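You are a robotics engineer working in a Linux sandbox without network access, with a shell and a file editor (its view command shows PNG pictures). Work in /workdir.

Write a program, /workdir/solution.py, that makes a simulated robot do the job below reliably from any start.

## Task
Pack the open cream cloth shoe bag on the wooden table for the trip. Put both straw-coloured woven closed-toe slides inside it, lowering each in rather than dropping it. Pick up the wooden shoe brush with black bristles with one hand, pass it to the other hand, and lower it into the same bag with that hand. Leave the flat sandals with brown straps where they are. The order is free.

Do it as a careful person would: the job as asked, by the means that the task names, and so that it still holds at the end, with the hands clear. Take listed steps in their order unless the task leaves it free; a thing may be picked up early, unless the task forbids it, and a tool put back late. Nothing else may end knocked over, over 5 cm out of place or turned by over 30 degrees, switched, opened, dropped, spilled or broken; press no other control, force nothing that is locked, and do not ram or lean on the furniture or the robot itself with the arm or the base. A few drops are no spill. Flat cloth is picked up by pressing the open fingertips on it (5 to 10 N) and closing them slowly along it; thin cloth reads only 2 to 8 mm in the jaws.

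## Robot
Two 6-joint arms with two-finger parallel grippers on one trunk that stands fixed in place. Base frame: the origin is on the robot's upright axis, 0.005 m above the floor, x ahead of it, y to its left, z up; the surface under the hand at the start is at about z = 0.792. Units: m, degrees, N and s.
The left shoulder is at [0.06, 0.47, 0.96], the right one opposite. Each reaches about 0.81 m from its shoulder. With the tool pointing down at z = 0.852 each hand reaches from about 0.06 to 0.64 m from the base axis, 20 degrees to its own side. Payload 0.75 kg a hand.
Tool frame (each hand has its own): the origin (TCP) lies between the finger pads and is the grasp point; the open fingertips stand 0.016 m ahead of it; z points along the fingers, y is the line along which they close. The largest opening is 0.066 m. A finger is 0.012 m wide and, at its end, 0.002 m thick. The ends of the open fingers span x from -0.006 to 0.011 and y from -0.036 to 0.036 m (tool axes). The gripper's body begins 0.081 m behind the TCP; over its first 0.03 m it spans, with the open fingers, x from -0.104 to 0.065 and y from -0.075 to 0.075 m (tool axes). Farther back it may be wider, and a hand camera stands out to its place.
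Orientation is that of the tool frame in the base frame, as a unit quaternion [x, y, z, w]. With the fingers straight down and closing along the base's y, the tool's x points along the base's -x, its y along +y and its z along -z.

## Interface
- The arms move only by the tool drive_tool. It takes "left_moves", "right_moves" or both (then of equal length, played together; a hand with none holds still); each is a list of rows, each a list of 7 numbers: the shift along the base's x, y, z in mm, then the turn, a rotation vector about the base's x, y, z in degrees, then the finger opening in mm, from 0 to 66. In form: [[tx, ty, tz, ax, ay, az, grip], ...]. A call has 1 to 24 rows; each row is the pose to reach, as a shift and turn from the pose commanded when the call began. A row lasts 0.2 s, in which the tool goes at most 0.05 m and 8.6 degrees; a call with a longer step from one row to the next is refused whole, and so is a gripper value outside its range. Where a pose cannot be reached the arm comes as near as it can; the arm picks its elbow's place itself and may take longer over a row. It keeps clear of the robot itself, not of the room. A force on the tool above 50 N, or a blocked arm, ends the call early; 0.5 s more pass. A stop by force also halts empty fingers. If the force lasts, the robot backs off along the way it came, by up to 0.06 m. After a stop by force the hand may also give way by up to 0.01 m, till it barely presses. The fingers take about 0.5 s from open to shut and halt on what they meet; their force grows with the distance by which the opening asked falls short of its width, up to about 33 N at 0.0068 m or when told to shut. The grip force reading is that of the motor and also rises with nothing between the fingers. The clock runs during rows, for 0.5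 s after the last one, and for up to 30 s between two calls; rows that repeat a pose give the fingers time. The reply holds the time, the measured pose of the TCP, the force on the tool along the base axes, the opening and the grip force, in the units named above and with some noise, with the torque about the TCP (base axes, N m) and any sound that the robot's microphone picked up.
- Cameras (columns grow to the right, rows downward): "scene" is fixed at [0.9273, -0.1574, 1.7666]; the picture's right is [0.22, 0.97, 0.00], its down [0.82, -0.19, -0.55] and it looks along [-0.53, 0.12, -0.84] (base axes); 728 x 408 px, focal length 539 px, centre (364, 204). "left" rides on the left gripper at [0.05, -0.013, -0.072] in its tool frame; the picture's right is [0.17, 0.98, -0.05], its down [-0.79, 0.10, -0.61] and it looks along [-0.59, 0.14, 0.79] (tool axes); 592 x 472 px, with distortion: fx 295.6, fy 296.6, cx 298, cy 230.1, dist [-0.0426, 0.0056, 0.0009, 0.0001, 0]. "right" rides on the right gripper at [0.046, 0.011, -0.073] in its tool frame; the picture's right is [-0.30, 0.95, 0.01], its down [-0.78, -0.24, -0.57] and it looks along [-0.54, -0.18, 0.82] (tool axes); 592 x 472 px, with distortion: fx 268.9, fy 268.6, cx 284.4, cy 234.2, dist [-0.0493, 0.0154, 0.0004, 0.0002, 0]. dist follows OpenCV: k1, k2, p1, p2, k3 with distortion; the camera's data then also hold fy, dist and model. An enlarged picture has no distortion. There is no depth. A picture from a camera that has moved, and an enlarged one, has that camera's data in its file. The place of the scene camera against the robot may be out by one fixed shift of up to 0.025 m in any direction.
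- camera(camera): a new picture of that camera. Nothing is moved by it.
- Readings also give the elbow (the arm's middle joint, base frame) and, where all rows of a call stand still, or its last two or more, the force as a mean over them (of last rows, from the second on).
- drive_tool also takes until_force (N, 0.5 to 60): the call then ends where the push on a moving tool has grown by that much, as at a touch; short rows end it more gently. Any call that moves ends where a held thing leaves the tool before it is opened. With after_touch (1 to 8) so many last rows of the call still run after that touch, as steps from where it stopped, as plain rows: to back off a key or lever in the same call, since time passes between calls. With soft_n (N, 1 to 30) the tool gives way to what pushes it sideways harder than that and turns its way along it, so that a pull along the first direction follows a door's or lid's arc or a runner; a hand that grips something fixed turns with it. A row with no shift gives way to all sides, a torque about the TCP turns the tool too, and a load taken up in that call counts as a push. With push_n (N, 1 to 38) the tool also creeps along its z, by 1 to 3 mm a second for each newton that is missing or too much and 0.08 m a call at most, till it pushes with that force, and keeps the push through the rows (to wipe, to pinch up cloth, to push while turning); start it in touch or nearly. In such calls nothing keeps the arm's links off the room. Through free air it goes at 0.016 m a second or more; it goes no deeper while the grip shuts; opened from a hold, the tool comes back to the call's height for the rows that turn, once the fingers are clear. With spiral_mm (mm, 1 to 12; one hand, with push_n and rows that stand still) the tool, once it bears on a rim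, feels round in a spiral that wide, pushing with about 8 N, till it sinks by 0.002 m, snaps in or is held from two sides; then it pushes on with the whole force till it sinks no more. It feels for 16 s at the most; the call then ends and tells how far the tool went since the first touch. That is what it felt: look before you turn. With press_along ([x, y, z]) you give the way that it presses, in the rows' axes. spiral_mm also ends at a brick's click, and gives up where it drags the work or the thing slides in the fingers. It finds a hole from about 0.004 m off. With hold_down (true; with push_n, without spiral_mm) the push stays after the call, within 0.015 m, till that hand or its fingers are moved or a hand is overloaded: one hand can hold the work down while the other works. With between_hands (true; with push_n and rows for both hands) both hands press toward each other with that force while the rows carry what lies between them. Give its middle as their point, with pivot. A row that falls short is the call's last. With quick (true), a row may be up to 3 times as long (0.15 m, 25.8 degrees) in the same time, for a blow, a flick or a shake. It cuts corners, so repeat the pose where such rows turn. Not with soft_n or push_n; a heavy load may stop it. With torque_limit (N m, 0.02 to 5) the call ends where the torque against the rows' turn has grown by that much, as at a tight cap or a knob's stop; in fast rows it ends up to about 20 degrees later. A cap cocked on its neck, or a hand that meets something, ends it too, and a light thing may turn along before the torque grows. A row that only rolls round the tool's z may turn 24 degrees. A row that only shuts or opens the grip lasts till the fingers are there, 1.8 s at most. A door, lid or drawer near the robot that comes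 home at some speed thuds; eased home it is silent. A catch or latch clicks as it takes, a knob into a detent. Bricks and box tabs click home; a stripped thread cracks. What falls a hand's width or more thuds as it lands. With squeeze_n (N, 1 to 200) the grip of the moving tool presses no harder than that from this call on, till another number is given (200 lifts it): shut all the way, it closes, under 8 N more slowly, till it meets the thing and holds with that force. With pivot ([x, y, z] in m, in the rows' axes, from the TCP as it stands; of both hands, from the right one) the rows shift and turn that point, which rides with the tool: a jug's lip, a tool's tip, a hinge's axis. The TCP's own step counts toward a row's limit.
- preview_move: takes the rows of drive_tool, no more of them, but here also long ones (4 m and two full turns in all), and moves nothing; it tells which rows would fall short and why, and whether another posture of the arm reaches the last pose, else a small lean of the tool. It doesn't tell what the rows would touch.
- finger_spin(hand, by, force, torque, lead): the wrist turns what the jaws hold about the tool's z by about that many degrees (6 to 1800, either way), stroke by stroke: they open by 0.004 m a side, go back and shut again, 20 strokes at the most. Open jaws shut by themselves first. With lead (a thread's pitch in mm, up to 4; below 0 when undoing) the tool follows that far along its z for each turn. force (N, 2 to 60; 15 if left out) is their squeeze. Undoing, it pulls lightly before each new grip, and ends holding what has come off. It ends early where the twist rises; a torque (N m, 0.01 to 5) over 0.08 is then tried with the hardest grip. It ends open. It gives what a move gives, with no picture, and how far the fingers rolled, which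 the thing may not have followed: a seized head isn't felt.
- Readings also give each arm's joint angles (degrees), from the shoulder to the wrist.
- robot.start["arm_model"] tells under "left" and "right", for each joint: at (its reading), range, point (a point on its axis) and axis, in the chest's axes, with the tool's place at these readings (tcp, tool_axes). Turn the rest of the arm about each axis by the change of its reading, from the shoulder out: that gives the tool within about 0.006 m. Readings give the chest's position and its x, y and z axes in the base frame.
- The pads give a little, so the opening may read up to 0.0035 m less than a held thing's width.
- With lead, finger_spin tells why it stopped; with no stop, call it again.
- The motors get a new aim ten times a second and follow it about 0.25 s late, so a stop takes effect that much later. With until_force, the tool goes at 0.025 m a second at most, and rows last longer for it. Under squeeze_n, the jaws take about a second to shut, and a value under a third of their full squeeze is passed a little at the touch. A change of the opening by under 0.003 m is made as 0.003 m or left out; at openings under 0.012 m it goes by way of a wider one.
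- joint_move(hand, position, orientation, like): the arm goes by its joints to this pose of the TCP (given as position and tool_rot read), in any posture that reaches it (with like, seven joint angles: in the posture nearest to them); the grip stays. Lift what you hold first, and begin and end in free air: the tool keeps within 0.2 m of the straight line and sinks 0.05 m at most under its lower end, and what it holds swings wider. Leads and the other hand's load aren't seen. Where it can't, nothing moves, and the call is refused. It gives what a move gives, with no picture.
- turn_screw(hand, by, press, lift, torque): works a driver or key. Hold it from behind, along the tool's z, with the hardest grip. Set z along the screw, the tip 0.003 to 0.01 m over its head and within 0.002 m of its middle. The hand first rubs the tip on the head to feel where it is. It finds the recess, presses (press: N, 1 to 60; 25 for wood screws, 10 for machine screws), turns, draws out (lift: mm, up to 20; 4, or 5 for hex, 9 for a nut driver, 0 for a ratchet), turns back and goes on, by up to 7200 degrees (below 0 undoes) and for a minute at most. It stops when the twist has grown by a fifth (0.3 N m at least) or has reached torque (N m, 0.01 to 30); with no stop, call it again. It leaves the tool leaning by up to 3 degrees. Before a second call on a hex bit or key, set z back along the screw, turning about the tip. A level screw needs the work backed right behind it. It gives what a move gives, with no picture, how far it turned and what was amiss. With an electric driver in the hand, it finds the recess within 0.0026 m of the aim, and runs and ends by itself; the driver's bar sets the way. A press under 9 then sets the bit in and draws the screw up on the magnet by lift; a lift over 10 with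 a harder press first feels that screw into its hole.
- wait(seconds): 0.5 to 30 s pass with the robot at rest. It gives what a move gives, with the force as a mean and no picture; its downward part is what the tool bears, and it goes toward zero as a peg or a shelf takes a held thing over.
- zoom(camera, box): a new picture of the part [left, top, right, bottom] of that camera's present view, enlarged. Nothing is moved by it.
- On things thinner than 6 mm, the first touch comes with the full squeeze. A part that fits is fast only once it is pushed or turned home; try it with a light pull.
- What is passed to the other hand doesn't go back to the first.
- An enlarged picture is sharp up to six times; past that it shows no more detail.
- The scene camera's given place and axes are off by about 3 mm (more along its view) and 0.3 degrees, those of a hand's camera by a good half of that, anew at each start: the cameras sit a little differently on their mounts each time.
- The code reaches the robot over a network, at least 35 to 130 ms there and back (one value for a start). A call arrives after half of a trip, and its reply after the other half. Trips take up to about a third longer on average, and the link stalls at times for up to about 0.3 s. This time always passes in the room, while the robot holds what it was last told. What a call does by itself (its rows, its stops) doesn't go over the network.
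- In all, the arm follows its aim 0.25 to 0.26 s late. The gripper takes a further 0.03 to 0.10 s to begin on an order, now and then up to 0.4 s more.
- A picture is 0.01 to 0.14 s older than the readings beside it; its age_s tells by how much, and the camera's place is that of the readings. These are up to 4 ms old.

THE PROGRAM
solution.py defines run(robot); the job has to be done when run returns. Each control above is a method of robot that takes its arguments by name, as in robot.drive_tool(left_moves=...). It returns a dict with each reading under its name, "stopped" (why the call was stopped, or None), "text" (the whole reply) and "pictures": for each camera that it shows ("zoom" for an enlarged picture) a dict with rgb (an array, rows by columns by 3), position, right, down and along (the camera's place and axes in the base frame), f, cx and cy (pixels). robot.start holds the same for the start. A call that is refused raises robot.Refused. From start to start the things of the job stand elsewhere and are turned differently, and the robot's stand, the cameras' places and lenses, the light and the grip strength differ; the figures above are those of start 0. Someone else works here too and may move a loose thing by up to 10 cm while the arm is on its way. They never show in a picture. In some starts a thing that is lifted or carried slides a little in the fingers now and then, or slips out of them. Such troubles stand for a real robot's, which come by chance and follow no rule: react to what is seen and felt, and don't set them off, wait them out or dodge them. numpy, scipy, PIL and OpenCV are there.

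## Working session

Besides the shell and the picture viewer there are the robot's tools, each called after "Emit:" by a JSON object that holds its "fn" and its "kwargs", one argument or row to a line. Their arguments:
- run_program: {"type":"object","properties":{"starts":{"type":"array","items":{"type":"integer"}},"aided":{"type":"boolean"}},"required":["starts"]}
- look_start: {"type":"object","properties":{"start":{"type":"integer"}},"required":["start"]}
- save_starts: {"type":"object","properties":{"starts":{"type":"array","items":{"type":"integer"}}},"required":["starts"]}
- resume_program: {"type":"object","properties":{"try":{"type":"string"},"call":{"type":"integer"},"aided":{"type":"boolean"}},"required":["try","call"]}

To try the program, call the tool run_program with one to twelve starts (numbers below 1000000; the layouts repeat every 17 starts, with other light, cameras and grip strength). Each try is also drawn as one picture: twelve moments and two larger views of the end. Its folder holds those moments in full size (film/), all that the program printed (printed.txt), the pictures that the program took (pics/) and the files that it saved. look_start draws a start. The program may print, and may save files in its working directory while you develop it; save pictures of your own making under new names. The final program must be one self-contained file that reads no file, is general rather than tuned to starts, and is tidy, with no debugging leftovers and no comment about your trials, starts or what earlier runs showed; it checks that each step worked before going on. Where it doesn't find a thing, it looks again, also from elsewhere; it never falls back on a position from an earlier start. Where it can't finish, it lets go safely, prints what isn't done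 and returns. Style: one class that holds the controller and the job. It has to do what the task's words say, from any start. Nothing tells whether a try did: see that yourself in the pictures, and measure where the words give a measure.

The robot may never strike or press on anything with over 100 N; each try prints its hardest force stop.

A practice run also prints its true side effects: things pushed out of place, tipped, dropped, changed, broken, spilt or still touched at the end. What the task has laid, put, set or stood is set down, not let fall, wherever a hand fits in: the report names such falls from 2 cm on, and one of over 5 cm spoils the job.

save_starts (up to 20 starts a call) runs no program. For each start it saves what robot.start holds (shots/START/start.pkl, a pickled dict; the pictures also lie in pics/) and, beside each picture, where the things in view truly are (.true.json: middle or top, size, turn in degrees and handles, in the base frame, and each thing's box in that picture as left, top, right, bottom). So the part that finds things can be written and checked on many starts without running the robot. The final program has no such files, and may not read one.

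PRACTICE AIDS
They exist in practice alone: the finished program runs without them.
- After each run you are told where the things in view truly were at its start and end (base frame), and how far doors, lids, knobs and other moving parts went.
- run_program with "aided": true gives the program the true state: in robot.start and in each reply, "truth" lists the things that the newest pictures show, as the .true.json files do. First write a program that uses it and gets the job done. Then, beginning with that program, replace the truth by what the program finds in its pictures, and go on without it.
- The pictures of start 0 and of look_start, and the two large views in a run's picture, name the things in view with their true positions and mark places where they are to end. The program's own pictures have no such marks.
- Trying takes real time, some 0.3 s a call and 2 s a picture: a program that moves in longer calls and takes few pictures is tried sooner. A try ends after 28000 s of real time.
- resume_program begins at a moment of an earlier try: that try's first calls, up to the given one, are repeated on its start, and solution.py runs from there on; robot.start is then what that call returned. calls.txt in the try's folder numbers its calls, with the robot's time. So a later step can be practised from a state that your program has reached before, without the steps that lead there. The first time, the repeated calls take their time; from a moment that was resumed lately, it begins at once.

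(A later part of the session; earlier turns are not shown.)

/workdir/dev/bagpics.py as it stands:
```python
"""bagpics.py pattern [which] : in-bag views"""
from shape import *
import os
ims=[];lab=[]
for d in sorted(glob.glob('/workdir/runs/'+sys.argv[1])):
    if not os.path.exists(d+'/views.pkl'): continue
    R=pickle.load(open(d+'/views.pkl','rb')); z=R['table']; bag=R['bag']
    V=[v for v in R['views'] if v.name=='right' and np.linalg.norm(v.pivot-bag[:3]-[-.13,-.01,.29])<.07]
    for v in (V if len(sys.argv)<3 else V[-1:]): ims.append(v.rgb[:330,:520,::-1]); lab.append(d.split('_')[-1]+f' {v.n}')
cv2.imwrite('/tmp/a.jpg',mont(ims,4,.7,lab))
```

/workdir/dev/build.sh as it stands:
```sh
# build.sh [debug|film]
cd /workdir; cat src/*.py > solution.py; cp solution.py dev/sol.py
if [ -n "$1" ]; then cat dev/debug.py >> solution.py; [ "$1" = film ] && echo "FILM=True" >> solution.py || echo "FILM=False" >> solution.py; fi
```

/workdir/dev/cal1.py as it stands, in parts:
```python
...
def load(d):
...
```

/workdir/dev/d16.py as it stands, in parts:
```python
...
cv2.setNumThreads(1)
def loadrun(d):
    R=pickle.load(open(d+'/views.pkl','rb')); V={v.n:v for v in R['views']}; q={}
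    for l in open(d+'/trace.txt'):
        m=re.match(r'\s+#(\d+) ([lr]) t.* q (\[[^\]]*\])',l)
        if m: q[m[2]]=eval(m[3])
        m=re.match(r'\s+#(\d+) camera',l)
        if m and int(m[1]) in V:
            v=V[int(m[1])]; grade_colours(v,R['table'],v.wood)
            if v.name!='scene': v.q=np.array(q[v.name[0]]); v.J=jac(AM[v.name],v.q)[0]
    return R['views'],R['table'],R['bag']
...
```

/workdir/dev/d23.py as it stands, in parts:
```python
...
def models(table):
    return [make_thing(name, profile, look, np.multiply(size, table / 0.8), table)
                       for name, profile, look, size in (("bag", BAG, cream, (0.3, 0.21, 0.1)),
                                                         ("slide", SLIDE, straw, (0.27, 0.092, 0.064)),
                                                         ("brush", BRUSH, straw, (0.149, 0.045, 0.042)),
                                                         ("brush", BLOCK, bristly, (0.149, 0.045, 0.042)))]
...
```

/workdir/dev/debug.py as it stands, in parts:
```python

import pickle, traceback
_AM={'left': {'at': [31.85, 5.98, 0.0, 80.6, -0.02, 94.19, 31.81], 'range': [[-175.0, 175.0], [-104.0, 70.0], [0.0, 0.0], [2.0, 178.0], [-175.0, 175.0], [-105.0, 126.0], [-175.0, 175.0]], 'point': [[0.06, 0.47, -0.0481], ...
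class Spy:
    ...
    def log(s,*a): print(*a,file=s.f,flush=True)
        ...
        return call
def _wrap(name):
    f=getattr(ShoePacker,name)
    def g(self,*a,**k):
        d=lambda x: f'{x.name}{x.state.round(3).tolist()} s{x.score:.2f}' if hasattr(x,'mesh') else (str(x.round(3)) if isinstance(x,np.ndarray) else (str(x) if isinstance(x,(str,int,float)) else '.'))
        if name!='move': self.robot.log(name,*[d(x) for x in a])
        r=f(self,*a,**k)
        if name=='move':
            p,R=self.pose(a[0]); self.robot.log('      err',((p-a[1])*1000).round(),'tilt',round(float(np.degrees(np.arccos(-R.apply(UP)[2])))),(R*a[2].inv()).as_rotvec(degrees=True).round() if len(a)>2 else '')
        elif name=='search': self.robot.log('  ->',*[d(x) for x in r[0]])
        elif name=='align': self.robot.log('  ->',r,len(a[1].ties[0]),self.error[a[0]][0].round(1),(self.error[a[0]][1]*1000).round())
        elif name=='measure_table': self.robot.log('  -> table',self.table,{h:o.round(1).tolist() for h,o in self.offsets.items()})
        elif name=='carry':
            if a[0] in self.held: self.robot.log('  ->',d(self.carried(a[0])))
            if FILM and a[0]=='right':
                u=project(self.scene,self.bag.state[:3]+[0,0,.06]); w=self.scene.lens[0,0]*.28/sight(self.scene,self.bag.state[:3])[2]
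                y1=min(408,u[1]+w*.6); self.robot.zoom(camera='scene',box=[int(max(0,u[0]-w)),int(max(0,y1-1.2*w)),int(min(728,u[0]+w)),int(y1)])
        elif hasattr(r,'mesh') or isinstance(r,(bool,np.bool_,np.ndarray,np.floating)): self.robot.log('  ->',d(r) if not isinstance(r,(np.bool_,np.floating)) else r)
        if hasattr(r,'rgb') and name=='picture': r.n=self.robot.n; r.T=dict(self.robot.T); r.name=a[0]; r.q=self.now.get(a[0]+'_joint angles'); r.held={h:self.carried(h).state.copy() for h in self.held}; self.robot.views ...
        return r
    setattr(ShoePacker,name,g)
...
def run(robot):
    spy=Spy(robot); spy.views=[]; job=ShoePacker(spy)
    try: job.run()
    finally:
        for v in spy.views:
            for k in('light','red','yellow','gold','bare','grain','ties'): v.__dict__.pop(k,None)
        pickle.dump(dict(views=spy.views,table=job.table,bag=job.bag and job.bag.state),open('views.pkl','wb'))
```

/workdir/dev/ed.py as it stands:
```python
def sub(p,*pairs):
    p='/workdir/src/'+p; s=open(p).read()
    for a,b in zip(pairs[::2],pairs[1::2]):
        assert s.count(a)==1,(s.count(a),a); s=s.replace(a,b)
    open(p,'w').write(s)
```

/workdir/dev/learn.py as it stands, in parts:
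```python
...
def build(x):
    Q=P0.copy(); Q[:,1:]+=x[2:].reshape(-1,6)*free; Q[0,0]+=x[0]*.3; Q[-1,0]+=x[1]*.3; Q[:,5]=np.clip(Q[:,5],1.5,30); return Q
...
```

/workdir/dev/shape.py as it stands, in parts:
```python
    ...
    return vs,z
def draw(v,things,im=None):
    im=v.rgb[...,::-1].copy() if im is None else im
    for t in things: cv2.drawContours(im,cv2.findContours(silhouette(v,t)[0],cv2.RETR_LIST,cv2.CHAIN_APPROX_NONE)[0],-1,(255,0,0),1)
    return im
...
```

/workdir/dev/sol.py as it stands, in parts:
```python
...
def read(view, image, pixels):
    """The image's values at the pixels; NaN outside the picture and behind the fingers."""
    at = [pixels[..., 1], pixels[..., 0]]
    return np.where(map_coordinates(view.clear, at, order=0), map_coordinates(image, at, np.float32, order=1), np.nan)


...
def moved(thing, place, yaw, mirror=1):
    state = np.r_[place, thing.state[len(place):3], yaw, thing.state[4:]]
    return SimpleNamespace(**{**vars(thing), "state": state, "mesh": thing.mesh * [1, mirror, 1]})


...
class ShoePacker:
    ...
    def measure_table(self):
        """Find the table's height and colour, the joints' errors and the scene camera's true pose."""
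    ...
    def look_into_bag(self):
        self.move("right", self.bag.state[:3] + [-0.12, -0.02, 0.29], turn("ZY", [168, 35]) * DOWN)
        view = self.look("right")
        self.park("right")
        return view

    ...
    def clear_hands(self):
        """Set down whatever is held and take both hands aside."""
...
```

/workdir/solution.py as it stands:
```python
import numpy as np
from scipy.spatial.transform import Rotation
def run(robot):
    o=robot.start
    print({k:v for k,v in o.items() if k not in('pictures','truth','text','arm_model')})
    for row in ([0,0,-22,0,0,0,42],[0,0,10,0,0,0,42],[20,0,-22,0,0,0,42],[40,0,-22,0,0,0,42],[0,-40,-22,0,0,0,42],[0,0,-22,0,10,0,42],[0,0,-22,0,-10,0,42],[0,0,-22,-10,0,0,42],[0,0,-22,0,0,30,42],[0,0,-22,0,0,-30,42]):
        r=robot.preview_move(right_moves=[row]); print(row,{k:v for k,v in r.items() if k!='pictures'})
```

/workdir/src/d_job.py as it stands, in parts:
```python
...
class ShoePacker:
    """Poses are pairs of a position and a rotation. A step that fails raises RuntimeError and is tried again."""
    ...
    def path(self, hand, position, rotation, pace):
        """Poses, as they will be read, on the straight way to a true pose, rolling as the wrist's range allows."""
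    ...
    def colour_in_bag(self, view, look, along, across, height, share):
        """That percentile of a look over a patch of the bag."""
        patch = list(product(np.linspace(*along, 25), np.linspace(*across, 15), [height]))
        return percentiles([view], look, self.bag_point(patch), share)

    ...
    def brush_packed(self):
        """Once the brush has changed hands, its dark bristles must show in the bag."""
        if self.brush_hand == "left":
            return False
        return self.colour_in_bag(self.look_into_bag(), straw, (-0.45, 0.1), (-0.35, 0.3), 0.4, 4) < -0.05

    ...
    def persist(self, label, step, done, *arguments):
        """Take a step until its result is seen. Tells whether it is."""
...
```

View /tmp/a.jpg

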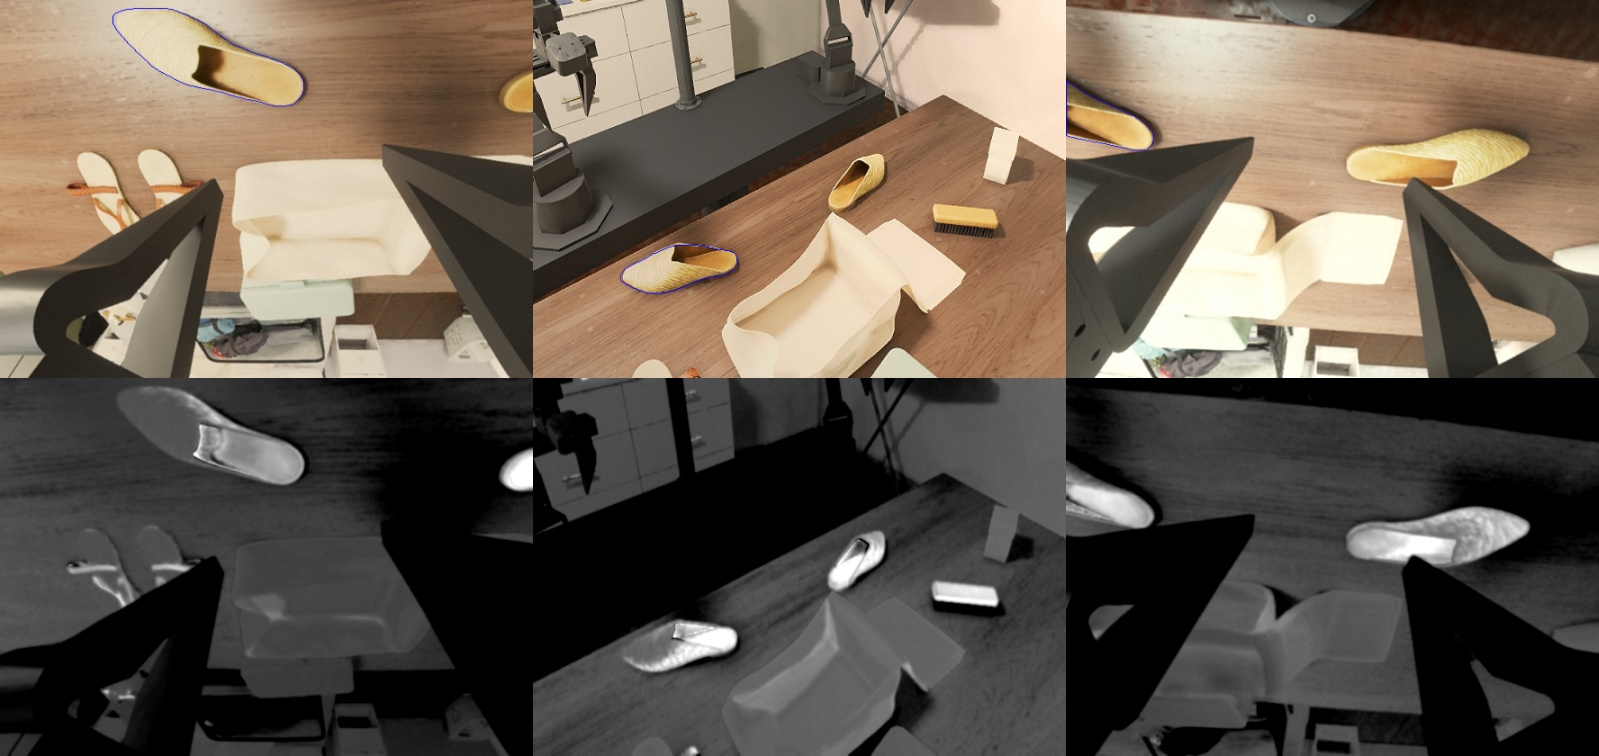

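```bash
cd /workdir/dev; python - <<'E'
s=open('debug.py').read()
s=s.replace("import pickle, traceback","import pickle, traceback, sys, resource")
s=s.replace("self.robot.views.append(r)","_slim(self.robot.views); self.robot.views.append(r)")
s=s.replace("def _wrap(name):",'''def _slim(views,force=False):
    for i in range(len(views)):
        if (force or sys.getrefcount(views[i])<=2) and views[i].rgb.ndim==3:
            for k in('light','red','yellow','gold','bare','grain','ties'): views[i].__dict__.pop(k,None)
            views[i].rgb=cv2.imencode('.png',views[i].rgb)[1].ravel(); views[i].clear=cv2.imencode('.png',views[i].clear)[1].ravel()
def _wrap(name):''')
s=s.replace('''        for v in spy.views:
            for k in('light','red','yellow','gold','bare','grain','ties'): v.__dict__.pop(k,None)
''','''        _slim(spy.views,True); spy.log('maxrss',resource.getrusage(resource.RUSAGE_SELF).ru_maxrss//1024)
''')
open('debug.py','w').write(s)
open('shape.py','a').write('')
s=open('shape.py').read()
s=s.replace("def draw(","""def loadrun(d):
    R=pickle.load(open(d+'/views.pkl','rb'))
    for v in R['views']:
        if v.rgb.ndim==1: v.rgb=cv2.imdecode(v.rgb,-1); v.clear=cv2.imdecode(v.clear,-1)
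    return R
def runs(*pats):
    import os
    return [d for p in pats for d in sorted(glob.glob('/workdir/runs/'+p)) if os.path.exists(d+'/views.pkl')]
def draw(""",1)
open('shape.py','w').write(s)
E
sed -i "s#pickle.load(open(d+'/views.pkl','rb'))#loadrun(d)#" d1[34].py d2[1234].py bagpics.py
python - <<'E'
from ed import sub
sub('d_job.py','np.linspace(*along, 25), np.linspace(*across, 15)','np.linspace(*along, 60), np.linspace(*across, 40)','0.4, 4) < -0.05','0.4, 2) < -0.07')
E
cat > survey.sh <<'E'
cd /workdir; sh dev/build.sh debug; cat >> solution.py <<'F'
def _survey(self):
    if (self.persist("measuring the table", self.measure_table, lambda: self.models) and self.persist("finding the bag", self.find_bag, lambda: self.bag)): pass
ShoePacker.run=_survey
F
E
sh survey.sh
```

```text
(no output)
```

Emit:
{"fn": "run_program", "kwargs": {
  "starts": [100,101,102,103,104,105,106,107,108],
  "aided": true
}}

```text
start 100: the program ran to its end; ended at 139 s after 53 calls; force stops 0; side effects: slide l lies mostly off the cloth; slide r lies mostly off the cloth; shoe brush lies mostly off the cloth; picture: runs/023_start100/film.png
truly, at the start (base frame, m): left woven slide middle [0.297, -0.325, 0.82], turned -94.0 degrees; shoe bag middle [0.677, -0.18, 0.822]; right woven slide middle [0.403, -0.014, 0.82], turned -127.0 degrees; shoe brush middle [0.596, 0.25, 0.807], turned 146.0 degrees
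truly, at the end (base frame, m): left woven slide middle [0.297, -0.325, 0.82], turned -94.0 degrees; shoe bag middle [0.677, -0.18, 0.822]; right woven slide middle [0.403, -0.014, 0.82], turned -127.0 degrees; shoe brush middle [0.596, 0.25, 0.807], turned 146.0 degrees
truly, parts that move: wash case lid turns from 0 (shut) to 110 (open) degrees: -0 at the start, -0 to -0 on the way, -0 at the end

start 101: the program crashed; ended at 46 s after 22 calls; force stops 0; side effects: slide l lies mostly off the cloth; slide r lies mostly off the cloth; shoe brush lies mostly off the cloth; picture: runs/023_start101/film.png
truly, at the start (base frame, m): left woven slide middle [0.453, -0.184, 0.833], turned 93.0 degrees; shoe bag middle [0.709, -0.13, 0.836]; right woven slide middle [0.333, -0.043, 0.833], turned 84.0 degrees; shoe brush middle [0.592, 0.24, 0.822], turned 67.0 degrees
truly, at the end (base frame, m): left woven slide middle [0.453, -0.184, 0.833], turned 93.0 degrees; shoe bag middle [0.709, -0.13, 0.836]; right woven slide middle [0.333, -0.043, 0.833], turned 84.0 degrees; shoe brush middle [0.592, 0.24, 0.822], turned 67.0 degrees; trinket box lid middle [0.573, 0.454, 0.883], turned 4.0 degrees; trinket box middle [0.573, 0.454, 0.834], turned 4.0 degrees
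solution.py:1005: RuntimeWarning: invalid value encountered in arccos
  p,R=self.pose(a[0]); self.robot.log('      err',((p-a[1])*1000).round(),'tilt',round(float(np.degrees(np.arccos(-R.apply(UP)[2])))),(R*a[2].inv()).as_rotvec(degrees=True).round() if len(a)>2 else '')
Traceback (most recent call last):
  File "solution.py", line 1021, in run
    try: job.run()
         ~~~~~~~^^
  File "solution.py", line 1027, in _survey
    if (self.persist("measuring the table", self.measure_table, lambda: self.models) and self.persist("finding the bag", self.find_bag, lambda: self.bag)): pass
        ~~~~~~~~~~~~^^^^^^^^^^^^^^^^^^^^^^^^^^^^^^^^^^^^^^^^^^^^^^^^^^^^^^^^^^^^^^^^
  File "solution.py", line 954, in persist
    step(*arguments)
    ~~~~^^^^^^^^^^^^
  File "solution.py", line 1003, in g
    r=f(self,*a,**k)
  File "solution.py", line 657, in measure_table
    *views, scene = every = self.tour(LOOKOUTS[0] + POSTURES + LOOKOUTS[1], self.picture)
                            ~~~~~~~~~^^^^^^^^^^^^^^^^^^^^^^^^^^^^^^^^^^^^^^^^^^^^^^^^^^^^
  File "solution.py", line 650, in tour
    self.stand(hand, *stand)
    ~~~~~~~~~~^^^^^^^^^^^^^^
  File "solution.py", line 619, in stand
    self.move(hand, position, turn("ZY", [-side * yaw, nod]) * DOWN)
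    ~~~~~~~~~^^^^^^^^^^^^^^^^^^^^^^^^^^^^^^^^^^^^^^^^^^^^^^^^^^^^^^^
  File "solution.py", line 1005, in g
    p,R=self.pose(a[0]); self.robot.log('      err',((p-a[1])*1000).round(),'tilt',round(float(np.degrees(np.arccos(-R.apply(UP)[2])))),(R*a[2].inv()).as_rotvec(degrees=True).round() if len(a)>2 else '')
                                                                                   ~~~~~^^^^^^^^^^^^^^^^^^^^^^^^^^^^^^^^^^^^^^^^^^^^^^^
ValueError: cannot convert float NaN to integer

start 102: the program ran to its end; ended at 138 s after 53 calls; force stops 0; side effects: slide l lies mostly off the cloth; slide r lies mostly off the cloth; shoe brush lies mostly off the cloth; picture: runs/023_start102/film.png
truly, at the start (base frame, m): left woven slide middle [0.367, -0.363, 0.822], turned -48.0 degrees; shoe bag middle [0.671, -0.094, 0.827]; right woven slide middle [0.407, 0.032, 0.822], turned 152.0 degrees; shoe brush middle [0.558, 0.291, 0.813], turned 75.0 degrees
truly, at the end (base frame, m): left woven slide middle [0.367, -0.363, 0.822], turned -48.0 degrees; shoe bag middle [0.671, -0.094, 0.827]; right woven slide middle [0.407, 0.032, 0.822], turned 152.0 degrees; shoe brush middle [0.558, 0.291, 0.813], turned 75.0 degrees
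truly, parts that move: wash case lid turns from 0 (shut) to 110 (open) degrees: -0 at the start, -0 to -0 on the way, -0 at the end

start 103: the program ran to its end; ended at 137 s after 53 calls; force stops 0; side effects: slide l lies mostly off the cloth; slide r lies mostly off the cloth; shoe brush lies mostly off the cloth; picture: runs/023_start103/film.png
truly, at the start (base frame, m): left woven slide middle [0.316, -0.108, 0.77], turned -33.0 degrees; shoe bag middle [0.569, -0.05, 0.771]; right woven slide middle [0.32, 0.059, 0.77], turned 170.0 degrees; shoe brush middle [0.497, 0.3, 0.758], turned -152.0 degrees; left sandal plait middle [0.524, -0.375, 0.751], its own corners [[0.52, -0.431, 0.75], [0.536, -0.429, 0.75], [0.532, -0.375, 0.75], [0.516, -0.376, 0.75]], 77% lying open
truly, at the end (base frame, m): left woven slide middle [0.316, -0.108, 0.77], turned -33.0 degrees; shoe bag middle [0.569, -0.05, 0.771]; right woven slide middle [0.32, 0.059, 0.77], turned 170.0 degrees; shoe brush middle [0.497, 0.3, 0.758], turned -152.0 degrees; left sandal plait middle [0.524, -0.375, 0.751], its own corners [[0.52, -0.431, 0.75], [0.536, -0.429, 0.75], [0.532, -0.375, 0.75], [0.516, -0.376, 0.75]], 77% lying open; right sandal plait middle [0.528, -0.556, 0.751], its own corners [[0.539, -0.5, 0.75], [0.523, -0.499, 0.75], [0.52, -0.554, 0.75], [0.537, -0.555, 0.75]], 75% lying open; left sandal inner strap middle [0.59, -0.42, 0.763], its own corners [[0.634, -0.418, 0.76], [0.632, -0.409, 0.76], [0.55, -0.422, 0.748], [0.552, -0.43, 0.748]], 100% lying open
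truly, parts that move: wash case lid turns from 0 (shut) to 110 (open) degrees: -0 at the start, -0 to -0 on the way, -0 at the end

start 104: the program ran to its end; ended at 142 s after 53 calls; force stops 0; side effects: slide l lies mostly off the cloth; slide r lies mostly off the cloth; shoe brush lies mostly off the cloth; picture: runs/023_start104/film.png
truly, at the start (base frame, m): left woven slide middle [0.428, -0.164, 0.747], turned -60.0 degrees; shoe bag middle [0.622, -0.063, 0.751]; right woven slide middle [0.335, 0.173, 0.747], turned 57.0 degrees; shoe brush middle [0.534, 0.323, 0.739], turned -7.0 degrees; lid middle [0.644, 0.473, 0.854], turned -127.0 degrees
truly, at the end (base frame, m): left woven slide middle [0.428, -0.164, 0.747], turned -60.0 degrees; shoe bag middle [0.622, -0.063, 0.751]; right woven slide middle [0.335, 0.173, 0.747], turned 57.0 degrees; shoe brush middle [0.534, 0.323, 0.739], turned -7.0 degrees; lid middle [0.644, 0.473, 0.854], turned -127.0 degrees
truly, parts that move: wash case lid turns from 0 (shut) to 110 (open) degrees: -0 at the start, -0 to -0 on the way, -0 at the end

start 105: the program ran to its end; ended at 137 s after 53 calls; force stops 0; side effects: slide l lies mostly off the cloth; slide r lies mostly off the cloth; shoe brush lies mostly off the cloth; picture: runs/023_start105/film.png
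truly, at the start (base frame, m): left woven slide middle [0.353, -0.303, 0.828], turned -118.0 degrees; shoe bag middle [0.658, -0.066, 0.83]; right woven slide middle [0.415, 0.229, 0.828], turned 101.0 degrees; shoe brush middle [0.693, 0.325, 0.816], turned 43.0 degrees
truly, at the end (base frame, m): left woven slide middle [0.353, -0.303, 0.828], turned -118.0 degrees; shoe bag middle [0.658, -0.066, 0.83]; right woven slide middle [0.415, 0.229, 0.828], turned 101.0 degrees; shoe brush middle [0.693, 0.325, 0.816], turned 43.0 degrees
truly, parts that move: wash case lid turns from 0 (shut) to 110 (open) degrees: -0 at the start, -0 to -0 on the way, -0 at the end

start 106: the program ran to its end; ended at 584 s after 242 calls; force stops 0; side effects: slide l lies mostly off the cloth; slide r lies mostly off the cloth; shoe brush lies mostly off the cloth; picture: runs/023_start106/film.png
truly, at the start (base frame, m): left woven slide middle [0.361, -0.293, 0.836], turned 75.0 degrees; shoe bag middle [0.67, -0.12, 0.841]; right woven slide middle [0.386, 0.129, 0.836], turned 97.0 degrees; shoe brush middle [0.61, 0.278, 0.827], turned -133.0 degrees
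truly, at the end (base frame, m): left woven slide middle [0.361, -0.293, 0.836], turned 75.0 degrees; shoe bag middle [0.67, -0.12, 0.841]; right woven slide middle [0.386, 0.129, 0.836], turned 97.0 degrees; shoe brush middle [0.61, 0.278, 0.827], turned -133.0 degrees; lid middle [0.529, 0.497, 1.029], turned 43.0 degrees; lid middle [0.443, -0.572, 0.958], turned -112.0 degrees; deodorant can middle [0.443, -0.572, 0.887], turned -112.0 degrees; water bottle middle [0.529, 0.497, 0.918], turned 43.0 degrees
While finding the bag: no bag is seen on the table
While finding the bag: no bag is seen on the table
While finding the bag: no bag is seen on the table
While finding the bag: no bag is seen on the table
While finding the bag: no bag is seen on the table
Not done: finding the bag

start 107: the program ran to its end; ended at 139 s after 53 calls; force stops 0; side effects: slide l lies mostly off the cloth; slide r lies mostly off the cloth; shoe brush lies mostly off the cloth; picture: runs/023_start107/film.png
truly, at the start (base frame, m): left woven slide middle [0.341, -0.243, 0.844], turned -106.0 degrees; shoe bag middle [0.647, -0.193, 0.85]; right woven slide middle [0.397, 0.11, 0.844], turned 43.0 degrees; shoe brush middle [0.627, 0.228, 0.837], turned -66.0 degrees
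truly, at the end (base frame, m): left woven slide middle [0.341, -0.243, 0.844], turned -106.0 degrees; shoe bag middle [0.647, -0.193, 0.85]; right woven slide middle [0.397, 0.11, 0.844], turned 43.0 degrees; shoe brush middle [0.627, 0.228, 0.837], turned -66.0 degrees
truly, parts that move: wash case lid turns from 0 (shut) to 110 (open) degrees: -0 at the start, -0 to -0 on the way, -0 at the end

start 108: the program ran to its end; ended at 138 s after 55 calls; force stops 0; side effects: slide l lies mostly off the cloth; slide r lies mostly off the cloth; shoe brush lies mostly off the cloth; picture: runs/023_start108/film.png
truly, at the start (base frame, m): left woven slide middle [0.388, -0.499, 0.844], turned 82.0 degrees; shoe bag middle [0.659, -0.367, 0.85]; right woven slide middle [0.319, -0.122, 0.844], turned 81.0 degrees; shoe brush middle [0.533, 0.053, 0.834], turned 166.0 degrees
truly, at the end (base frame, m): left woven slide middle [0.388, -0.499, 0.844], turned 82.0 degrees; shoe bag middle [0.659, -0.367, 0.85]; right woven slide middle [0.319, -0.122, 0.844], turned 81.0 degrees; shoe brush middle [0.533, 0.053, 0.834], turned 166.0 degrees; travel bottle cap middle [0.388, -0.752, 0.922], turned -12.0 degrees
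truly, parts that move: wash case lid turns from 0 (shut) to 110 (open) degrees: -0 at the start, -0 to -0 on the way, -0 at the end
```

```bash
cd /workdir/dev; sed -i 's/np.arccos(-R.apply(UP)\[2\])/np.arccos(min(1,-R.apply(UP)[2]))/' debug.py; cat > survey.sh <<'E'
cd /workdir; sh dev/build.sh debug; cat >> solution.py <<'F'
def _survey(self):
    self.clear_hands(); self.measure_table()
    t=self.robot.T['shoe bag']['centre']; self.bag=moved(self.models[0],[t[0],t[1]-.088],90); self.look_into_bag()
ShoePacker.run=_survey
F
E
sh survey.sh
```

```text
(no output)
```

Emit:
{"fn": "run_program", "kwargs": {
  "starts": [109,110,111,112,113,114,115,116,117,118],
  "aided": true
}}

```text
start 109: the program ran to its end; ended at 114 s after 42 calls; force stops 0; side effects: slide l lies mostly off the cloth; slide r lies mostly off the cloth; shoe brush lies mostly off the cloth; picture: runs/024_start109/film.png
truly, at the start (base frame, m): left woven slide middle [0.33, -0.062, 0.75], turned 173.0 degrees; shoe bag middle [0.578, -0.029, 0.752]; right woven slide middle [0.229, 0.146, 0.75], turned 94.0 degrees; shoe brush middle [0.454, 0.356, 0.738], turned -63.0 degrees; lid middle [0.619, 0.427, 0.857], turned 109.0 degrees
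truly, at the end (base frame, m): left woven slide middle [0.33, -0.062, 0.75], turned 173.0 degrees; shoe bag middle [0.578, -0.029, 0.752]; right woven slide middle [0.229, 0.146, 0.75], turned 94.0 degrees; shoe brush middle [0.454, 0.356, 0.738], turned -63.0 degrees; left sandal plait middle [0.527, -0.351, 0.732], its own corners [[0.523, -0.407, 0.73], [0.539, -0.406, 0.73], [0.536, -0.351, 0.73], [0.519, -0.352, 0.73]], 77% lying open; travel bottle cap middle [0.548, 0.549, 0.817], turned -166.0 degrees; right sandal plait middle [0.529, -0.531, 0.732], its own corners [[0.541, -0.476, 0.73], [0.524, -0.475, 0.73], [0.521, -0.53, 0.73], [0.538, -0.531, 0.73]], 75% lying open; lid middle [0.619, 0.427, 0.857], turned 109.0 degrees
truly, parts that move: wash case lid turns from 0 (shut) to 110 (open) degrees: -0 at the start, -0 to -0 on the way, -0 at the end

start 110: the program ran to its end; ended at 118 s after 42 calls; force stops 0; side effects: slide l lies mostly off the cloth; slide r lies mostly off the cloth; shoe brush lies mostly off the cloth; picture: runs/024_start110/film.png
truly, at the start (base frame, m): left woven slide middle [0.431, -0.422, 0.837], turned -78.0 degrees; shoe bag middle [0.724, -0.155, 0.841]; right woven slide middle [0.44, -0.124, 0.837], turned -103.0 degrees; shoe brush middle [0.597, 0.23, 0.827], turned 59.0 degrees
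truly, at the end (base frame, m): left woven slide middle [0.431, -0.422, 0.837], turned -78.0 degrees; shoe bag middle [0.724, -0.155, 0.841]; right woven slide middle [0.44, -0.124, 0.837], turned -103.0 degrees; shoe brush middle [0.597, 0.23, 0.827], turned 59.0 degrees; lid middle [0.535, -0.642, 1.03], turned -130.0 degrees; trinket box lid middle [0.607, 0.481, 0.889], turned 159.0 degrees; water bottle middle [0.535, -0.642, 0.919], turned -130.0 degrees
truly, parts that move: wash case lid turns from 0 (shut) to 110 (open) degrees: -0 at the start, -0 to -0 on the way, -0 at the end

start 111: the program ran to its end; ended at 118 s after 42 calls; force stops 0; side effects: slide l lies mostly off the cloth; slide r lies mostly off the cloth; shoe brush lies mostly off the cloth; picture: runs/024_start111/film.png
truly, at the start (base frame, m): left woven slide middle [0.449, -0.285, 0.821], turned 5.0 degrees; shoe bag middle [0.695, -0.122, 0.825]; right woven slide middle [0.444, 0.172, 0.821], turned -79.0 degrees; shoe brush middle [0.657, 0.212, 0.809], turned 26.0 degrees
truly, at the end (base frame, m): left woven slide middle [0.449, -0.285, 0.821], turned 5.0 degrees; shoe bag middle [0.695, -0.122, 0.825]; right woven slide middle [0.444, 0.172, 0.821], turned -79.0 degrees; shoe brush middle [0.657, 0.212, 0.809], turned 26.0 degrees
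truly, parts that move: wash case lid turns from 0 (shut) to 110 (open) degrees: -0 at the start, -0 to -0 on the way, -0 at the end

start 112: the program ran to its end; ended at 115 s after 42 calls; force stops 0; side effects: slide l lies mostly off the cloth; slide r lies mostly off the cloth; shoe brush lies mostly off the cloth; picture: runs/024_start112/film.png
truly, at the start (base frame, m): left woven slide middle [0.33, -0.329, 0.763], turned 93.0 degrees; shoe bag middle [0.596, -0.085, 0.768]; right woven slide middle [0.335, 0.225, 0.763], turned -99.0 degrees; shoe brush middle [0.542, 0.28, 0.754], turned 79.0 degrees; face water bottle cap middle [0.665, 0.415, 0.896], turned 34.0 degrees; face water bottle middle [0.665, 0.415, 0.817], turned 34.0 degrees; left sandal plait middle [0.516, -0.403, 0.748], its own corners [[0.507, -0.459, 0.746], [0.523, -0.459, 0.746], [0.524, -0.404, 0.746], [0.508, -0.404, 0.746]], 77% lying open
truly, at the end (base frame, m): left woven slide middle [0.33, -0.329, 0.763], turned 93.0 degrees; shoe bag middle [0.596, -0.085, 0.768]; right woven slide middle [0.335, 0.225, 0.763], turned -99.0 degrees; shoe brush middle [0.542, 0.28, 0.754], turned 79.0 degrees; box of gauze pads middle [0.329, -0.618, 0.786], turned -177.0 degrees; left sandal plait middle [0.516, -0.403, 0.748], its own corners [[0.507, -0.459, 0.746], [0.523, -0.459, 0.746], [0.524, -0.404, 0.746], [0.508, -0.404, 0.746]], 77% lying open; right sandal plait middle [0.502, -0.584, 0.748], its own corners [[0.518, -0.529, 0.746], [0.502, -0.527, 0.746], [0.494, -0.581, 0.746], [0.51, -0.584, 0.746]], 75% lying open; face water bottle cap middle [0.665, 0.415, 0.896], turned 34.0 degrees; left sandal inner strap middle [0.578, -0.455, 0.759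], its own corners [[0.621, -0.458, 0.757], [0.621, -0.449, 0.757], [0.538, -0.453, 0.745], [0.538, -0.462, 0.745]], 100% lying open; left braided sandal middle [0.556, -0.434, 0.747], turned -1.0 degrees
truly, parts that move: wash case lid turns from 0 (shut) to 110 (open) degrees: -0 at the start, -0 to -0 on the way, -0 at the end

start 113: the program ran to its end; ended at 119 s after 42 calls; force stops 0; side effects: slide l lies mostly off the cloth; slide r lies mostly off the cloth; shoe brush lies mostly off the cloth; picture: runs/024_start113/film.png
truly, at the start (base frame, m): left woven slide middle [0.394, -0.445, 0.838], turned -102.0 degrees; shoe bag middle [0.678, -0.135, 0.843]; right woven slide middle [0.402, -0.045, 0.838], turned 147.0 degrees; shoe brush middle [0.682, 0.268, 0.828], turned 47.0 degrees
truly, at the end (base frame, m): left woven slide middle [0.394, -0.445, 0.838], turned -102.0 degrees; shoe bag middle [0.678, -0.135, 0.843]; right woven slide middle [0.402, -0.045, 0.838], turned 147.0 degrees; shoe brush middle [0.682, 0.268, 0.828], turned 47.0 degrees
truly, parts that move: wash case lid turns from 0 (shut) to 110 (open) degrees: -0 at the start, -0 to -0 on the way, -0 at the end

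start 114: the program ran to its end; ended at 118 s after 42 calls; force stops 0; side effects: slide l lies mostly off the cloth; slide r lies mostly off the cloth; shoe brush lies mostly off the cloth; picture: runs/024_start114/film.png
truly, at the start (base frame, m): left woven slide middle [0.378, -0.248, 0.832], turned 84.0 degrees; shoe bag middle [0.637, -0.119, 0.834]; right woven slide middle [0.337, 0.09, 0.832], turned 140.0 degrees; shoe brush middle [0.549, 0.322, 0.821], turned 89.0 degrees
truly, at the end (base frame, m): left woven slide middle [0.378, -0.248, 0.832], turned 84.0 degrees; shoe bag middle [0.637, -0.119, 0.834]; right woven slide middle [0.337, 0.09, 0.832], turned 140.0 degrees; shoe brush middle [0.549, 0.322, 0.821], turned 89.0 degrees
truly, parts that move: wash case lid turns from 0 (shut) to 110 (open) degrees: -0 at the start, -0 to -0 on the way, -0 at the end

start 115: the program ran to its end; ended at 116 s after 42 calls; force stops 0; side effects: slide l lies mostly off the cloth; slide r lies mostly off the cloth; shoe brush lies mostly off the cloth; picture: runs/024_start115/film.png
truly, at the start (base frame, m): left woven slide middle [0.286, -0.295, 0.734], turned -94.0 degrees; shoe bag middle [0.532, -0.128, 0.738]; right woven slide middle [0.263, -0.006, 0.734], turned -95.0 degrees; shoe brush middle [0.417, 0.255, 0.726], turned 3.0 degrees; left sandal plait middle [0.462, -0.437, 0.718], its own corners [[0.454, -0.491, 0.717], [0.47, -0.491, 0.717], [0.47, -0.438, 0.717], [0.454, -0.438, 0.717]], 77% lying open; shampoo bottle flip lid middle [0.521, 0.439, 0.892], turned to -0.0 degrees (shut 0.0, open 150.0); left sandal outer strap middle [0.525, -0.455, 0.719], its own corners [[0.563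, -0.476, 0.727], [0.566, -0.468, 0.727], [0.486, -0.433, 0.716], [0.483, -0.441, 0.716]], 100% lying open; left braided sandal middle [0.501, -0.466, 0.718], turned 0.0 degrees; left sandal inner strap middle [0.523, -0.486, 0.729], its own corners [[0.565, -0.487, 0.727], [0.564, -0.479, 0.727], [0.484, -0.485, 0.716], [0.485, -0.493, 0.716]], 100% lying open
truly, at the end (base frame, m): left woven slide middle [0.286, -0.295, 0.734], turned -94.0 degrees; shoe bag middle [0.532, -0.128, 0.738]; right woven slide middle [0.263, -0.006, 0.734], turned -95.0 degrees; shoe brush middle [0.417, 0.255, 0.726], turned 3.0 degrees; shampoo bottle flip lid middle [0.521, 0.439, 0.892], turned to -0.0 degrees (shut 0.0, open 150.0); left sandal plait middle [0.462, -0.437, 0.718], its own corners [[0.454, -0.491, 0.717], [0.47, -0.491, 0.717], [0.47, -0.438, 0.717], [0.454, -0.438, 0.717]], 77% lying open; shampoo bottle middle [0.521, 0.439, 0.797], turned -170.0 degrees; left sandal inner strap middle [0.523, -0.486, 0.729], its own corners [[0.565, -0.487, 0.727], [0.564, -0.479, 0.727], [0.484, -0.485, 0.716], [0.485, -0.493, 0.716]], 100% lying open; left braided sandal middle [0.501, -0.466, 0.718], turned 0.0 degrees; left sandal outer strap middle [0.525, -0.455, 0.719], its own corners [[0.563, -0.476, 0.727], [0.566, -0.468, 0.727], [0.486, -0.433, 0.716], [0.483, -0.441, 0.716]], 100% lying open; right sandal plait middle [0.453, -0.612, 0.718], its own corners [[0.467, -0.559, 0.717], [0.452, -0.557, 0.717], [0.445, -0.61, 0.717], [0.461, -0.612, 0.717]], 75% lying open; right sandal inner strap middle [0.519, -0.57, 0.729], its own corners [[0.559, -0.582, 0.727], [0.561, -0.574, 0.727], [0.482, -0.559, 0.716], [0.481, -0.567, 0.716]], 100% lying open; right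 sandal outer strap middle [0.515, -0.602, 0.729], its own corners [[0.56, -0.593, 0.727], [0.557, -0.585, 0.727], [0.474, -0.61, 0.716], [0.476, -0.618, 0.716]], 100% lying open; right braided sandal middle [0.495, -0.587, 0.718], turned -7.0 degrees
truly, parts that move: shampoo bottle flip lid turns from 0 (shut) to 150 (open) degrees: -0 at the start, -0 to -0 on the way, -0 at the end; wash case lid turns from 0 (shut) to 110 (open) degrees: -0 at the start, -0 to -0 on the way, -0 at the end

start 116: the program ran to its end; ended at 120 s after 42 calls; force stops 0; side effects: slide l lies mostly off the cloth; slide r lies mostly off the cloth; shoe brush lies mostly off the cloth; picture: runs/024_start116/film.png
truly, at the start (base frame, m): left woven slide middle [0.373, -0.353, 0.83], turned 99.0 degrees; shoe bag middle [0.676, -0.126, 0.835]; right woven slide middle [0.297, 0.167, 0.83], turned -79.0 degrees; shoe brush middle [0.643, 0.212, 0.821], turned 3.0 degrees
truly, at the end (base frame, m): left woven slide middle [0.373, -0.353, 0.83], turned 99.0 degrees; shoe bag middle [0.676, -0.126, 0.835]; right woven slide middle [0.297, 0.167, 0.83], turned -79.0 degrees; shoe brush middle [0.643, 0.212, 0.821], turned 3.0 degrees
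truly, parts that move: wash case lid turns from 0 (shut) to 110 (open) degrees: -0 at the start, -0 to -0 on the way, -0 at the end

start 117: the program ran to its end; ended at 116 s after 42 calls; force stops 0; side effects: slide l lies mostly off the cloth; slide r lies mostly off the cloth; shoe brush lies mostly off the cloth; picture: runs/024_start117/film.png
truly, at the start (base frame, m): left woven slide middle [0.297, -0.325, 0.82], turned -94.0 degrees; shoe bag middle [0.677, -0.18, 0.822]; right woven slide middle [0.403, -0.014, 0.82], turned -127.0 degrees; shoe brush middle [0.596, 0.25, 0.807], turned 146.0 degrees
truly, at the end (base frame, m): left woven slide middle [0.297, -0.325, 0.82], turned -94.0 degrees; shoe bag middle [0.677, -0.18, 0.822]; right woven slide middle [0.403, -0.014, 0.82], turned -127.0 degrees; shoe brush middle [0.596, 0.25, 0.807], turned 146.0 degrees
truly, parts that move: wash case lid turns from 0 (shut) to 110 (open) degrees: -0 at the start, -0 to -0 on the way, -0 at the end

start 118: the program ran to its end; ended at 116 s after 42 calls; force stops 0; side effects: slide l lies mostly off the cloth; slide r lies mostly off the cloth; shoe brush lies mostly off the cloth; picture: runs/024_start118/film.png
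truly, at the start (base frame, m): left woven slide middle [0.453, -0.184, 0.833], turned 93.0 degrees; shoe bag middle [0.709, -0.13, 0.836]; right woven slide middle [0.333, -0.043, 0.833], turned 84.0 degrees; shoe brush middle [0.592, 0.24, 0.822], turned 67.0 degrees
truly, at the end (base frame, m): left woven slide middle [0.453, -0.184, 0.833], turned 93.0 degrees; shoe bag middle [0.709, -0.13, 0.836]; right woven slide middle [0.333, -0.043, 0.833], turned 84.0 degrees; shoe brush middle [0.592, 0.24, 0.822], turned 67.0 degrees; trinket box lid middle [0.573, 0.454, 0.883], turned 4.0 degrees; trinket box middle [0.573, 0.454, 0.834], turned 4.0 degrees
truly, parts that move: wash case lid turns from 0 (shut) to 110 (open) degrees: -0 at the start, -0 to -0 on the way, -0 at the end
```

Emit:
{"fn": "run_program", "kwargs": {
  "starts": [119,120,121,122,123,124,125,126,127,128],
  "aided": true
}}

```text
start 119: the program ran to its end; ended at 119 s after 42 calls; force stops 0; side effects: slide l lies mostly off the cloth; slide r lies mostly off the cloth; shoe brush lies mostly off the cloth; picture: runs/025_start119/film.png
truly, at the start (base frame, m): left woven slide middle [0.367, -0.363, 0.822], turned -48.0 degrees; shoe bag middle [0.671, -0.094, 0.827]; right woven slide middle [0.407, 0.032, 0.822], turned 152.0 degrees; shoe brush middle [0.558, 0.291, 0.813], turned 75.0 degrees
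truly, at the end (base frame, m): left woven slide middle [0.367, -0.363, 0.822], turned -48.0 degrees; shoe bag middle [0.671, -0.094, 0.827]; right woven slide middle [0.407, 0.032, 0.822], turned 152.0 degrees; shoe brush middle [0.558, 0.291, 0.813], turned 75.0 degrees

start 120: the program ran to its end; ended at 120 s after 42 calls; force stops 0; side effects: slide l lies mostly off the cloth; slide r lies mostly off the cloth; shoe brush lies mostly off the cloth; picture: runs/025_start120/film.png
truly, at the start (base frame, m): left woven slide middle [0.316, -0.109, 0.77], turned -33.0 degrees; shoe bag middle [0.569, -0.05, 0.771]; right woven slide middle [0.32, 0.059, 0.77], turned 170.0 degrees; shoe brush middle [0.497, 0.3, 0.758], turned -152.0 degrees
truly, at the end (base frame, m): left woven slide middle [0.316, -0.109, 0.77], turned -33.0 degrees; shoe bag middle [0.569, -0.05, 0.771]; right woven slide middle [0.32, 0.059, 0.77], turned 170.0 degrees; shoe brush middle [0.497, 0.3, 0.758], turned -152.0 degrees; left sandal plait middle [0.524, -0.375, 0.751], its own corners [[0.52, -0.431, 0.75], [0.536, -0.43, 0.75], [0.532, -0.375, 0.75], [0.515, -0.376, 0.75]], 77% lying open; right sandal plait middle [0.528, -0.556, 0.751], its own corners [[0.539, -0.5, 0.75], [0.522, -0.499, 0.75], [0.52, -0.554, 0.75], [0.536, -0.555, 0.75]], 75% lying open; left sandal inner strap middle [0.59, -0.42, 0.763], its own corners [[0.633, -0.418, 0.76], [0.632, -0.41, 0.76], [0.55, -0.422, 0.748], [0.552, -0.431, 0.748]], 100% lying open
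truly, parts that move: wash case lid turns from 0 (shut) to 110 (open) degrees: -0 at the start, -0 to -0 on the way, -0 at the end

start 121: the program ran to its end; ended at 120 s after 42 calls; force stops 0; side effects: slide l lies mostly off the cloth; slide r lies mostly off the cloth; shoe brush lies mostly off the cloth; picture: runs/025_start121/film.png
truly, at the start (base frame, m): left woven slide middle [0.428, -0.164, 0.747], turned -60.0 degrees; shoe bag middle [0.622, -0.063, 0.751]; right woven slide middle [0.335, 0.173, 0.747], turned 57.0 degrees; shoe brush middle [0.534, 0.323, 0.739], turned -7.0 degrees
truly, at the end (base frame, m): left woven slide middle [0.428, -0.164, 0.747], turned -60.0 degrees; shoe bag middle [0.622, -0.063, 0.751]; right woven slide middle [0.335, 0.173, 0.747], turned 57.0 degrees; shoe brush middle [0.534, 0.323, 0.739], turned -7.0 degrees; lid middle [0.644, 0.473, 0.854], turned -127.0 degrees
truly, parts that move: wash case lid turns from 0 (shut) to 110 (open) degrees: -0 at the start, -0 to -0 on the way, -0 at the end

start 122: the program ran to its end; ended at 118 s after 42 calls; force stops 0; side effects: slide l lies mostly off the cloth; slide r lies mostly off the cloth; shoe brush lies mostly off the cloth; picture: runs/025_start122/film.png
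truly, at the start (base frame, m): left woven slide middle [0.353, -0.303, 0.828], turned -118.0 degrees; shoe bag middle [0.658, -0.066, 0.83]; right woven slide middle [0.415, 0.229, 0.828], turned 101.0 degrees; shoe brush middle [0.693, 0.325, 0.816], turned 43.0 degrees
truly, at the end (base frame, m): left woven slide middle [0.353, -0.303, 0.828], turned -118.0 degrees; shoe bag middle [0.658, -0.066, 0.83]; right woven slide middle [0.415, 0.229, 0.828], turned 101.0 degrees; shoe brush middle [0.693, 0.325, 0.816], turned 43.0 degrees
truly, parts that move: wash case lid turns from 0 (shut) to 110 (open) degrees: -0 at the start, -0 to -0 on the way, -0 at the end

start 123: the program ran to its end; ended at 121 s after 42 calls; force stops 0; side effects: slide l lies mostly off the cloth; slide r lies mostly off the cloth; shoe brush lies mostly off the cloth; picture: runs/025_start123/film.png
truly, at the start (base frame, m): left woven slide middle [0.361, -0.293, 0.836], turned 75.0 degrees; shoe bag middle [0.67, -0.12, 0.841]; right woven slide middle [0.386, 0.129, 0.836], turned 97.0 degrees; shoe brush middle [0.61, 0.278, 0.827], turned -133.0 degrees
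truly, at the end (base frame, m): left woven slide middle [0.361, -0.293, 0.836], turned 75.0 degrees; shoe bag middle [0.67, -0.12, 0.841]; right woven slide middle [0.386, 0.129, 0.836], turned 97.0 degrees; shoe brush middle [0.61, 0.278, 0.827], turned -133.0 degrees; lid middle [0.444, -0.572, 0.958], turned -112.0 degrees; lid middle [0.528, 0.497, 1.029], turned 43.0 degrees; deodorant can middle [0.444, -0.572, 0.887], turned -112.0 degrees; water bottle middle [0.528, 0.497, 0.918], turned 43.0 degrees
truly, parts that move: wash case lid turns from 0 (shut) to 110 (open) degrees: -0 at the start, -0 to -0 on the way, -0 at the end

start 124: the program ran to its end; ended at 121 s after 42 calls; force stops 0; side effects: slide l lies mostly off the cloth; slide r lies mostly off the cloth; shoe brush lies mostly off the cloth; picture: runs/025_start124/film.png
truly, at the start (base frame, m): left woven slide middle [0.341, -0.243, 0.844], turned -106.0 degrees; shoe bag middle [0.647, -0.193, 0.85]; right woven slide middle [0.397, 0.11, 0.844], turned 43.0 degrees; shoe brush middle [0.627, 0.228, 0.837], turned -66.0 degrees
truly, at the end (base frame, m): left woven slide middle [0.341, -0.243, 0.844], turned -106.0 degrees; shoe bag middle [0.647, -0.193, 0.85]; right woven slide middle [0.397, 0.11, 0.844], turned 43.0 degrees; shoe brush middle [0.627, 0.228, 0.837], turned -66.0 degrees
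truly, parts that move: wash case lid turns from 0 (shut) to 110 (open) degrees: -0 at the start, -0 to -0 on the way, -0 at the end

start 125: the program ran to its end; ended at 117 s after 42 calls; force stops 0; side effects: slide l lies mostly off the cloth; slide r lies mostly off the cloth; shoe brush lies mostly off the cloth; picture: runs/025_start125/film.png
truly, at the start (base frame, m): left woven slide middle [0.388, -0.499, 0.844], turned 82.0 degrees; shoe bag middle [0.659, -0.367, 0.85]; right woven slide middle [0.319, -0.122, 0.844], turned 81.0 degrees; shoe brush middle [0.533, 0.053, 0.834], turned 166.0 degrees; travel bottle cap middle [0.388, -0.752, 0.922], turned -12.0 degrees
truly, at the end (base frame, m): left woven slide middle [0.388, -0.499, 0.844], turned 82.0 degrees; shoe bag middle [0.659, -0.367, 0.85]; right woven slide middle [0.319, -0.122, 0.844], turned 81.0 degrees; shoe brush middle [0.533, 0.053, 0.834], turned 166.0 degrees; travel bottle cap middle [0.388, -0.752, 0.922], turned -12.0 degrees
truly, parts that move: wash case lid turns from 0 (shut) to 110 (open) degrees: -0 at the start, -0 to -0 on the way, -0 at the end

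start 126: the program ran to its end; ended at 123 s after 42 calls; force stops 0; side effects: slide l lies mostly off the cloth; slide r lies mostly off the cloth; shoe brush lies mostly off the cloth; picture: runs/025_start126/film.png
truly, at the start (base frame, m): left woven slide middle [0.33, -0.062, 0.75], turned 173.0 degrees; shoe bag middle [0.578, -0.029, 0.752]; right woven slide middle [0.229, 0.146, 0.75], turned 94.0 degrees; shoe brush middle [0.454, 0.355, 0.738], turned -63.0 degrees; lid middle [0.619, 0.426, 0.857], turned 109.0 degrees
truly, at the end (base frame, m): left woven slide middle [0.33, -0.062, 0.75], turned 173.0 degrees; shoe bag middle [0.578, -0.029, 0.752]; right woven slide middle [0.229, 0.146, 0.75], turned 94.0 degrees; shoe brush middle [0.454, 0.355, 0.738], turned -63.0 degrees; travel bottle cap middle [0.548, 0.549, 0.817], turned -166.0 degrees; lid middle [0.619, 0.426, 0.857], turned 109.0 degrees; left sandal plait middle [0.527, -0.351, 0.732], its own corners [[0.523, -0.407, 0.73], [0.539, -0.406, 0.73], [0.535, -0.351, 0.73], [0.519, -0.352, 0.73]], 77% lying open; right sandal plait middle [0.529, -0.532, 0.732], its own corners [[0.54, -0.476, 0.73], [0.524, -0.475, 0.73], [0.521, -0.53, 0.73], [0.537, -0.531, 0.73]], 75% lying open; travel bottle middle [0.548, 0.549, 0.769], turned -166.0 degrees
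truly, parts that move: wash case lid turns from 0 (shut) to 110 (open) degrees: -0 at the start, -0 to -0 on the way, -0 at the end

start 127: the program ran to its end; ended at 122 s after 42 calls; force stops 0; side effects: slide l lies mostly off the cloth; slide r lies mostly off the cloth; shoe brush lies mostly off the cloth; picture: runs/025_start127/film.png
truly, at the start (base frame, m): left woven slide middle [0.431, -0.422, 0.837], turned -78.0 degrees; shoe bag middle [0.724, -0.155, 0.841]; right woven slide middle [0.44, -0.124, 0.837], turned -103.0 degrees; shoe brush middle [0.597, 0.23, 0.827], turned 59.0 degrees
truly, at the end (base frame, m): left woven slide middle [0.431, -0.422, 0.837], turned -78.0 degrees; shoe bag middle [0.724, -0.155, 0.841]; right woven slide middle [0.44, -0.124, 0.837], turned -103.0 degrees; shoe brush middle [0.597, 0.23, 0.827], turned 59.0 degrees; lid middle [0.535, -0.642, 1.03], turned -130.0 degrees; trinket box lid middle [0.607, 0.481, 0.889], turned 159.0 degrees; water bottle middle [0.535, -0.642, 0.919], turned -130.0 degrees
truly, parts that move: wash case lid turns from 0 (shut) to 110 (open) degrees: -0 at the start, -0 to -0 on the way, -0 at the end

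start 128: the program ran to its end; ended at 122 s after 42 calls; force stops 0; side effects: slide l lies mostly off the cloth; slide r lies mostly off the cloth; shoe brush lies mostly off the cloth; picture: runs/025_start128/film.png
truly, at the start (base frame, m): left woven slide middle [0.449, -0.285, 0.821], turned 5.0 degrees; shoe bag middle [0.695, -0.122, 0.825]; right woven slide middle [0.444, 0.172, 0.821], turned -79.0 degrees; shoe brush middle [0.657, 0.212, 0.809], turned 26.0 degrees
truly, at the end (base frame, m): left woven slide middle [0.449, -0.285, 0.821], turned 5.0 degrees; shoe bag middle [0.695, -0.122, 0.825]; right woven slide middle [0.444, 0.172, 0.821], turned -79.0 degrees; shoe brush middle [0.657, 0.212, 0.809], turned 26.0 degrees
truly, parts that move: wash case lid turns from 0 (shut) to 110 (open) degrees: -0 at the start, -0 to -0 on the way, -0 at the end
```

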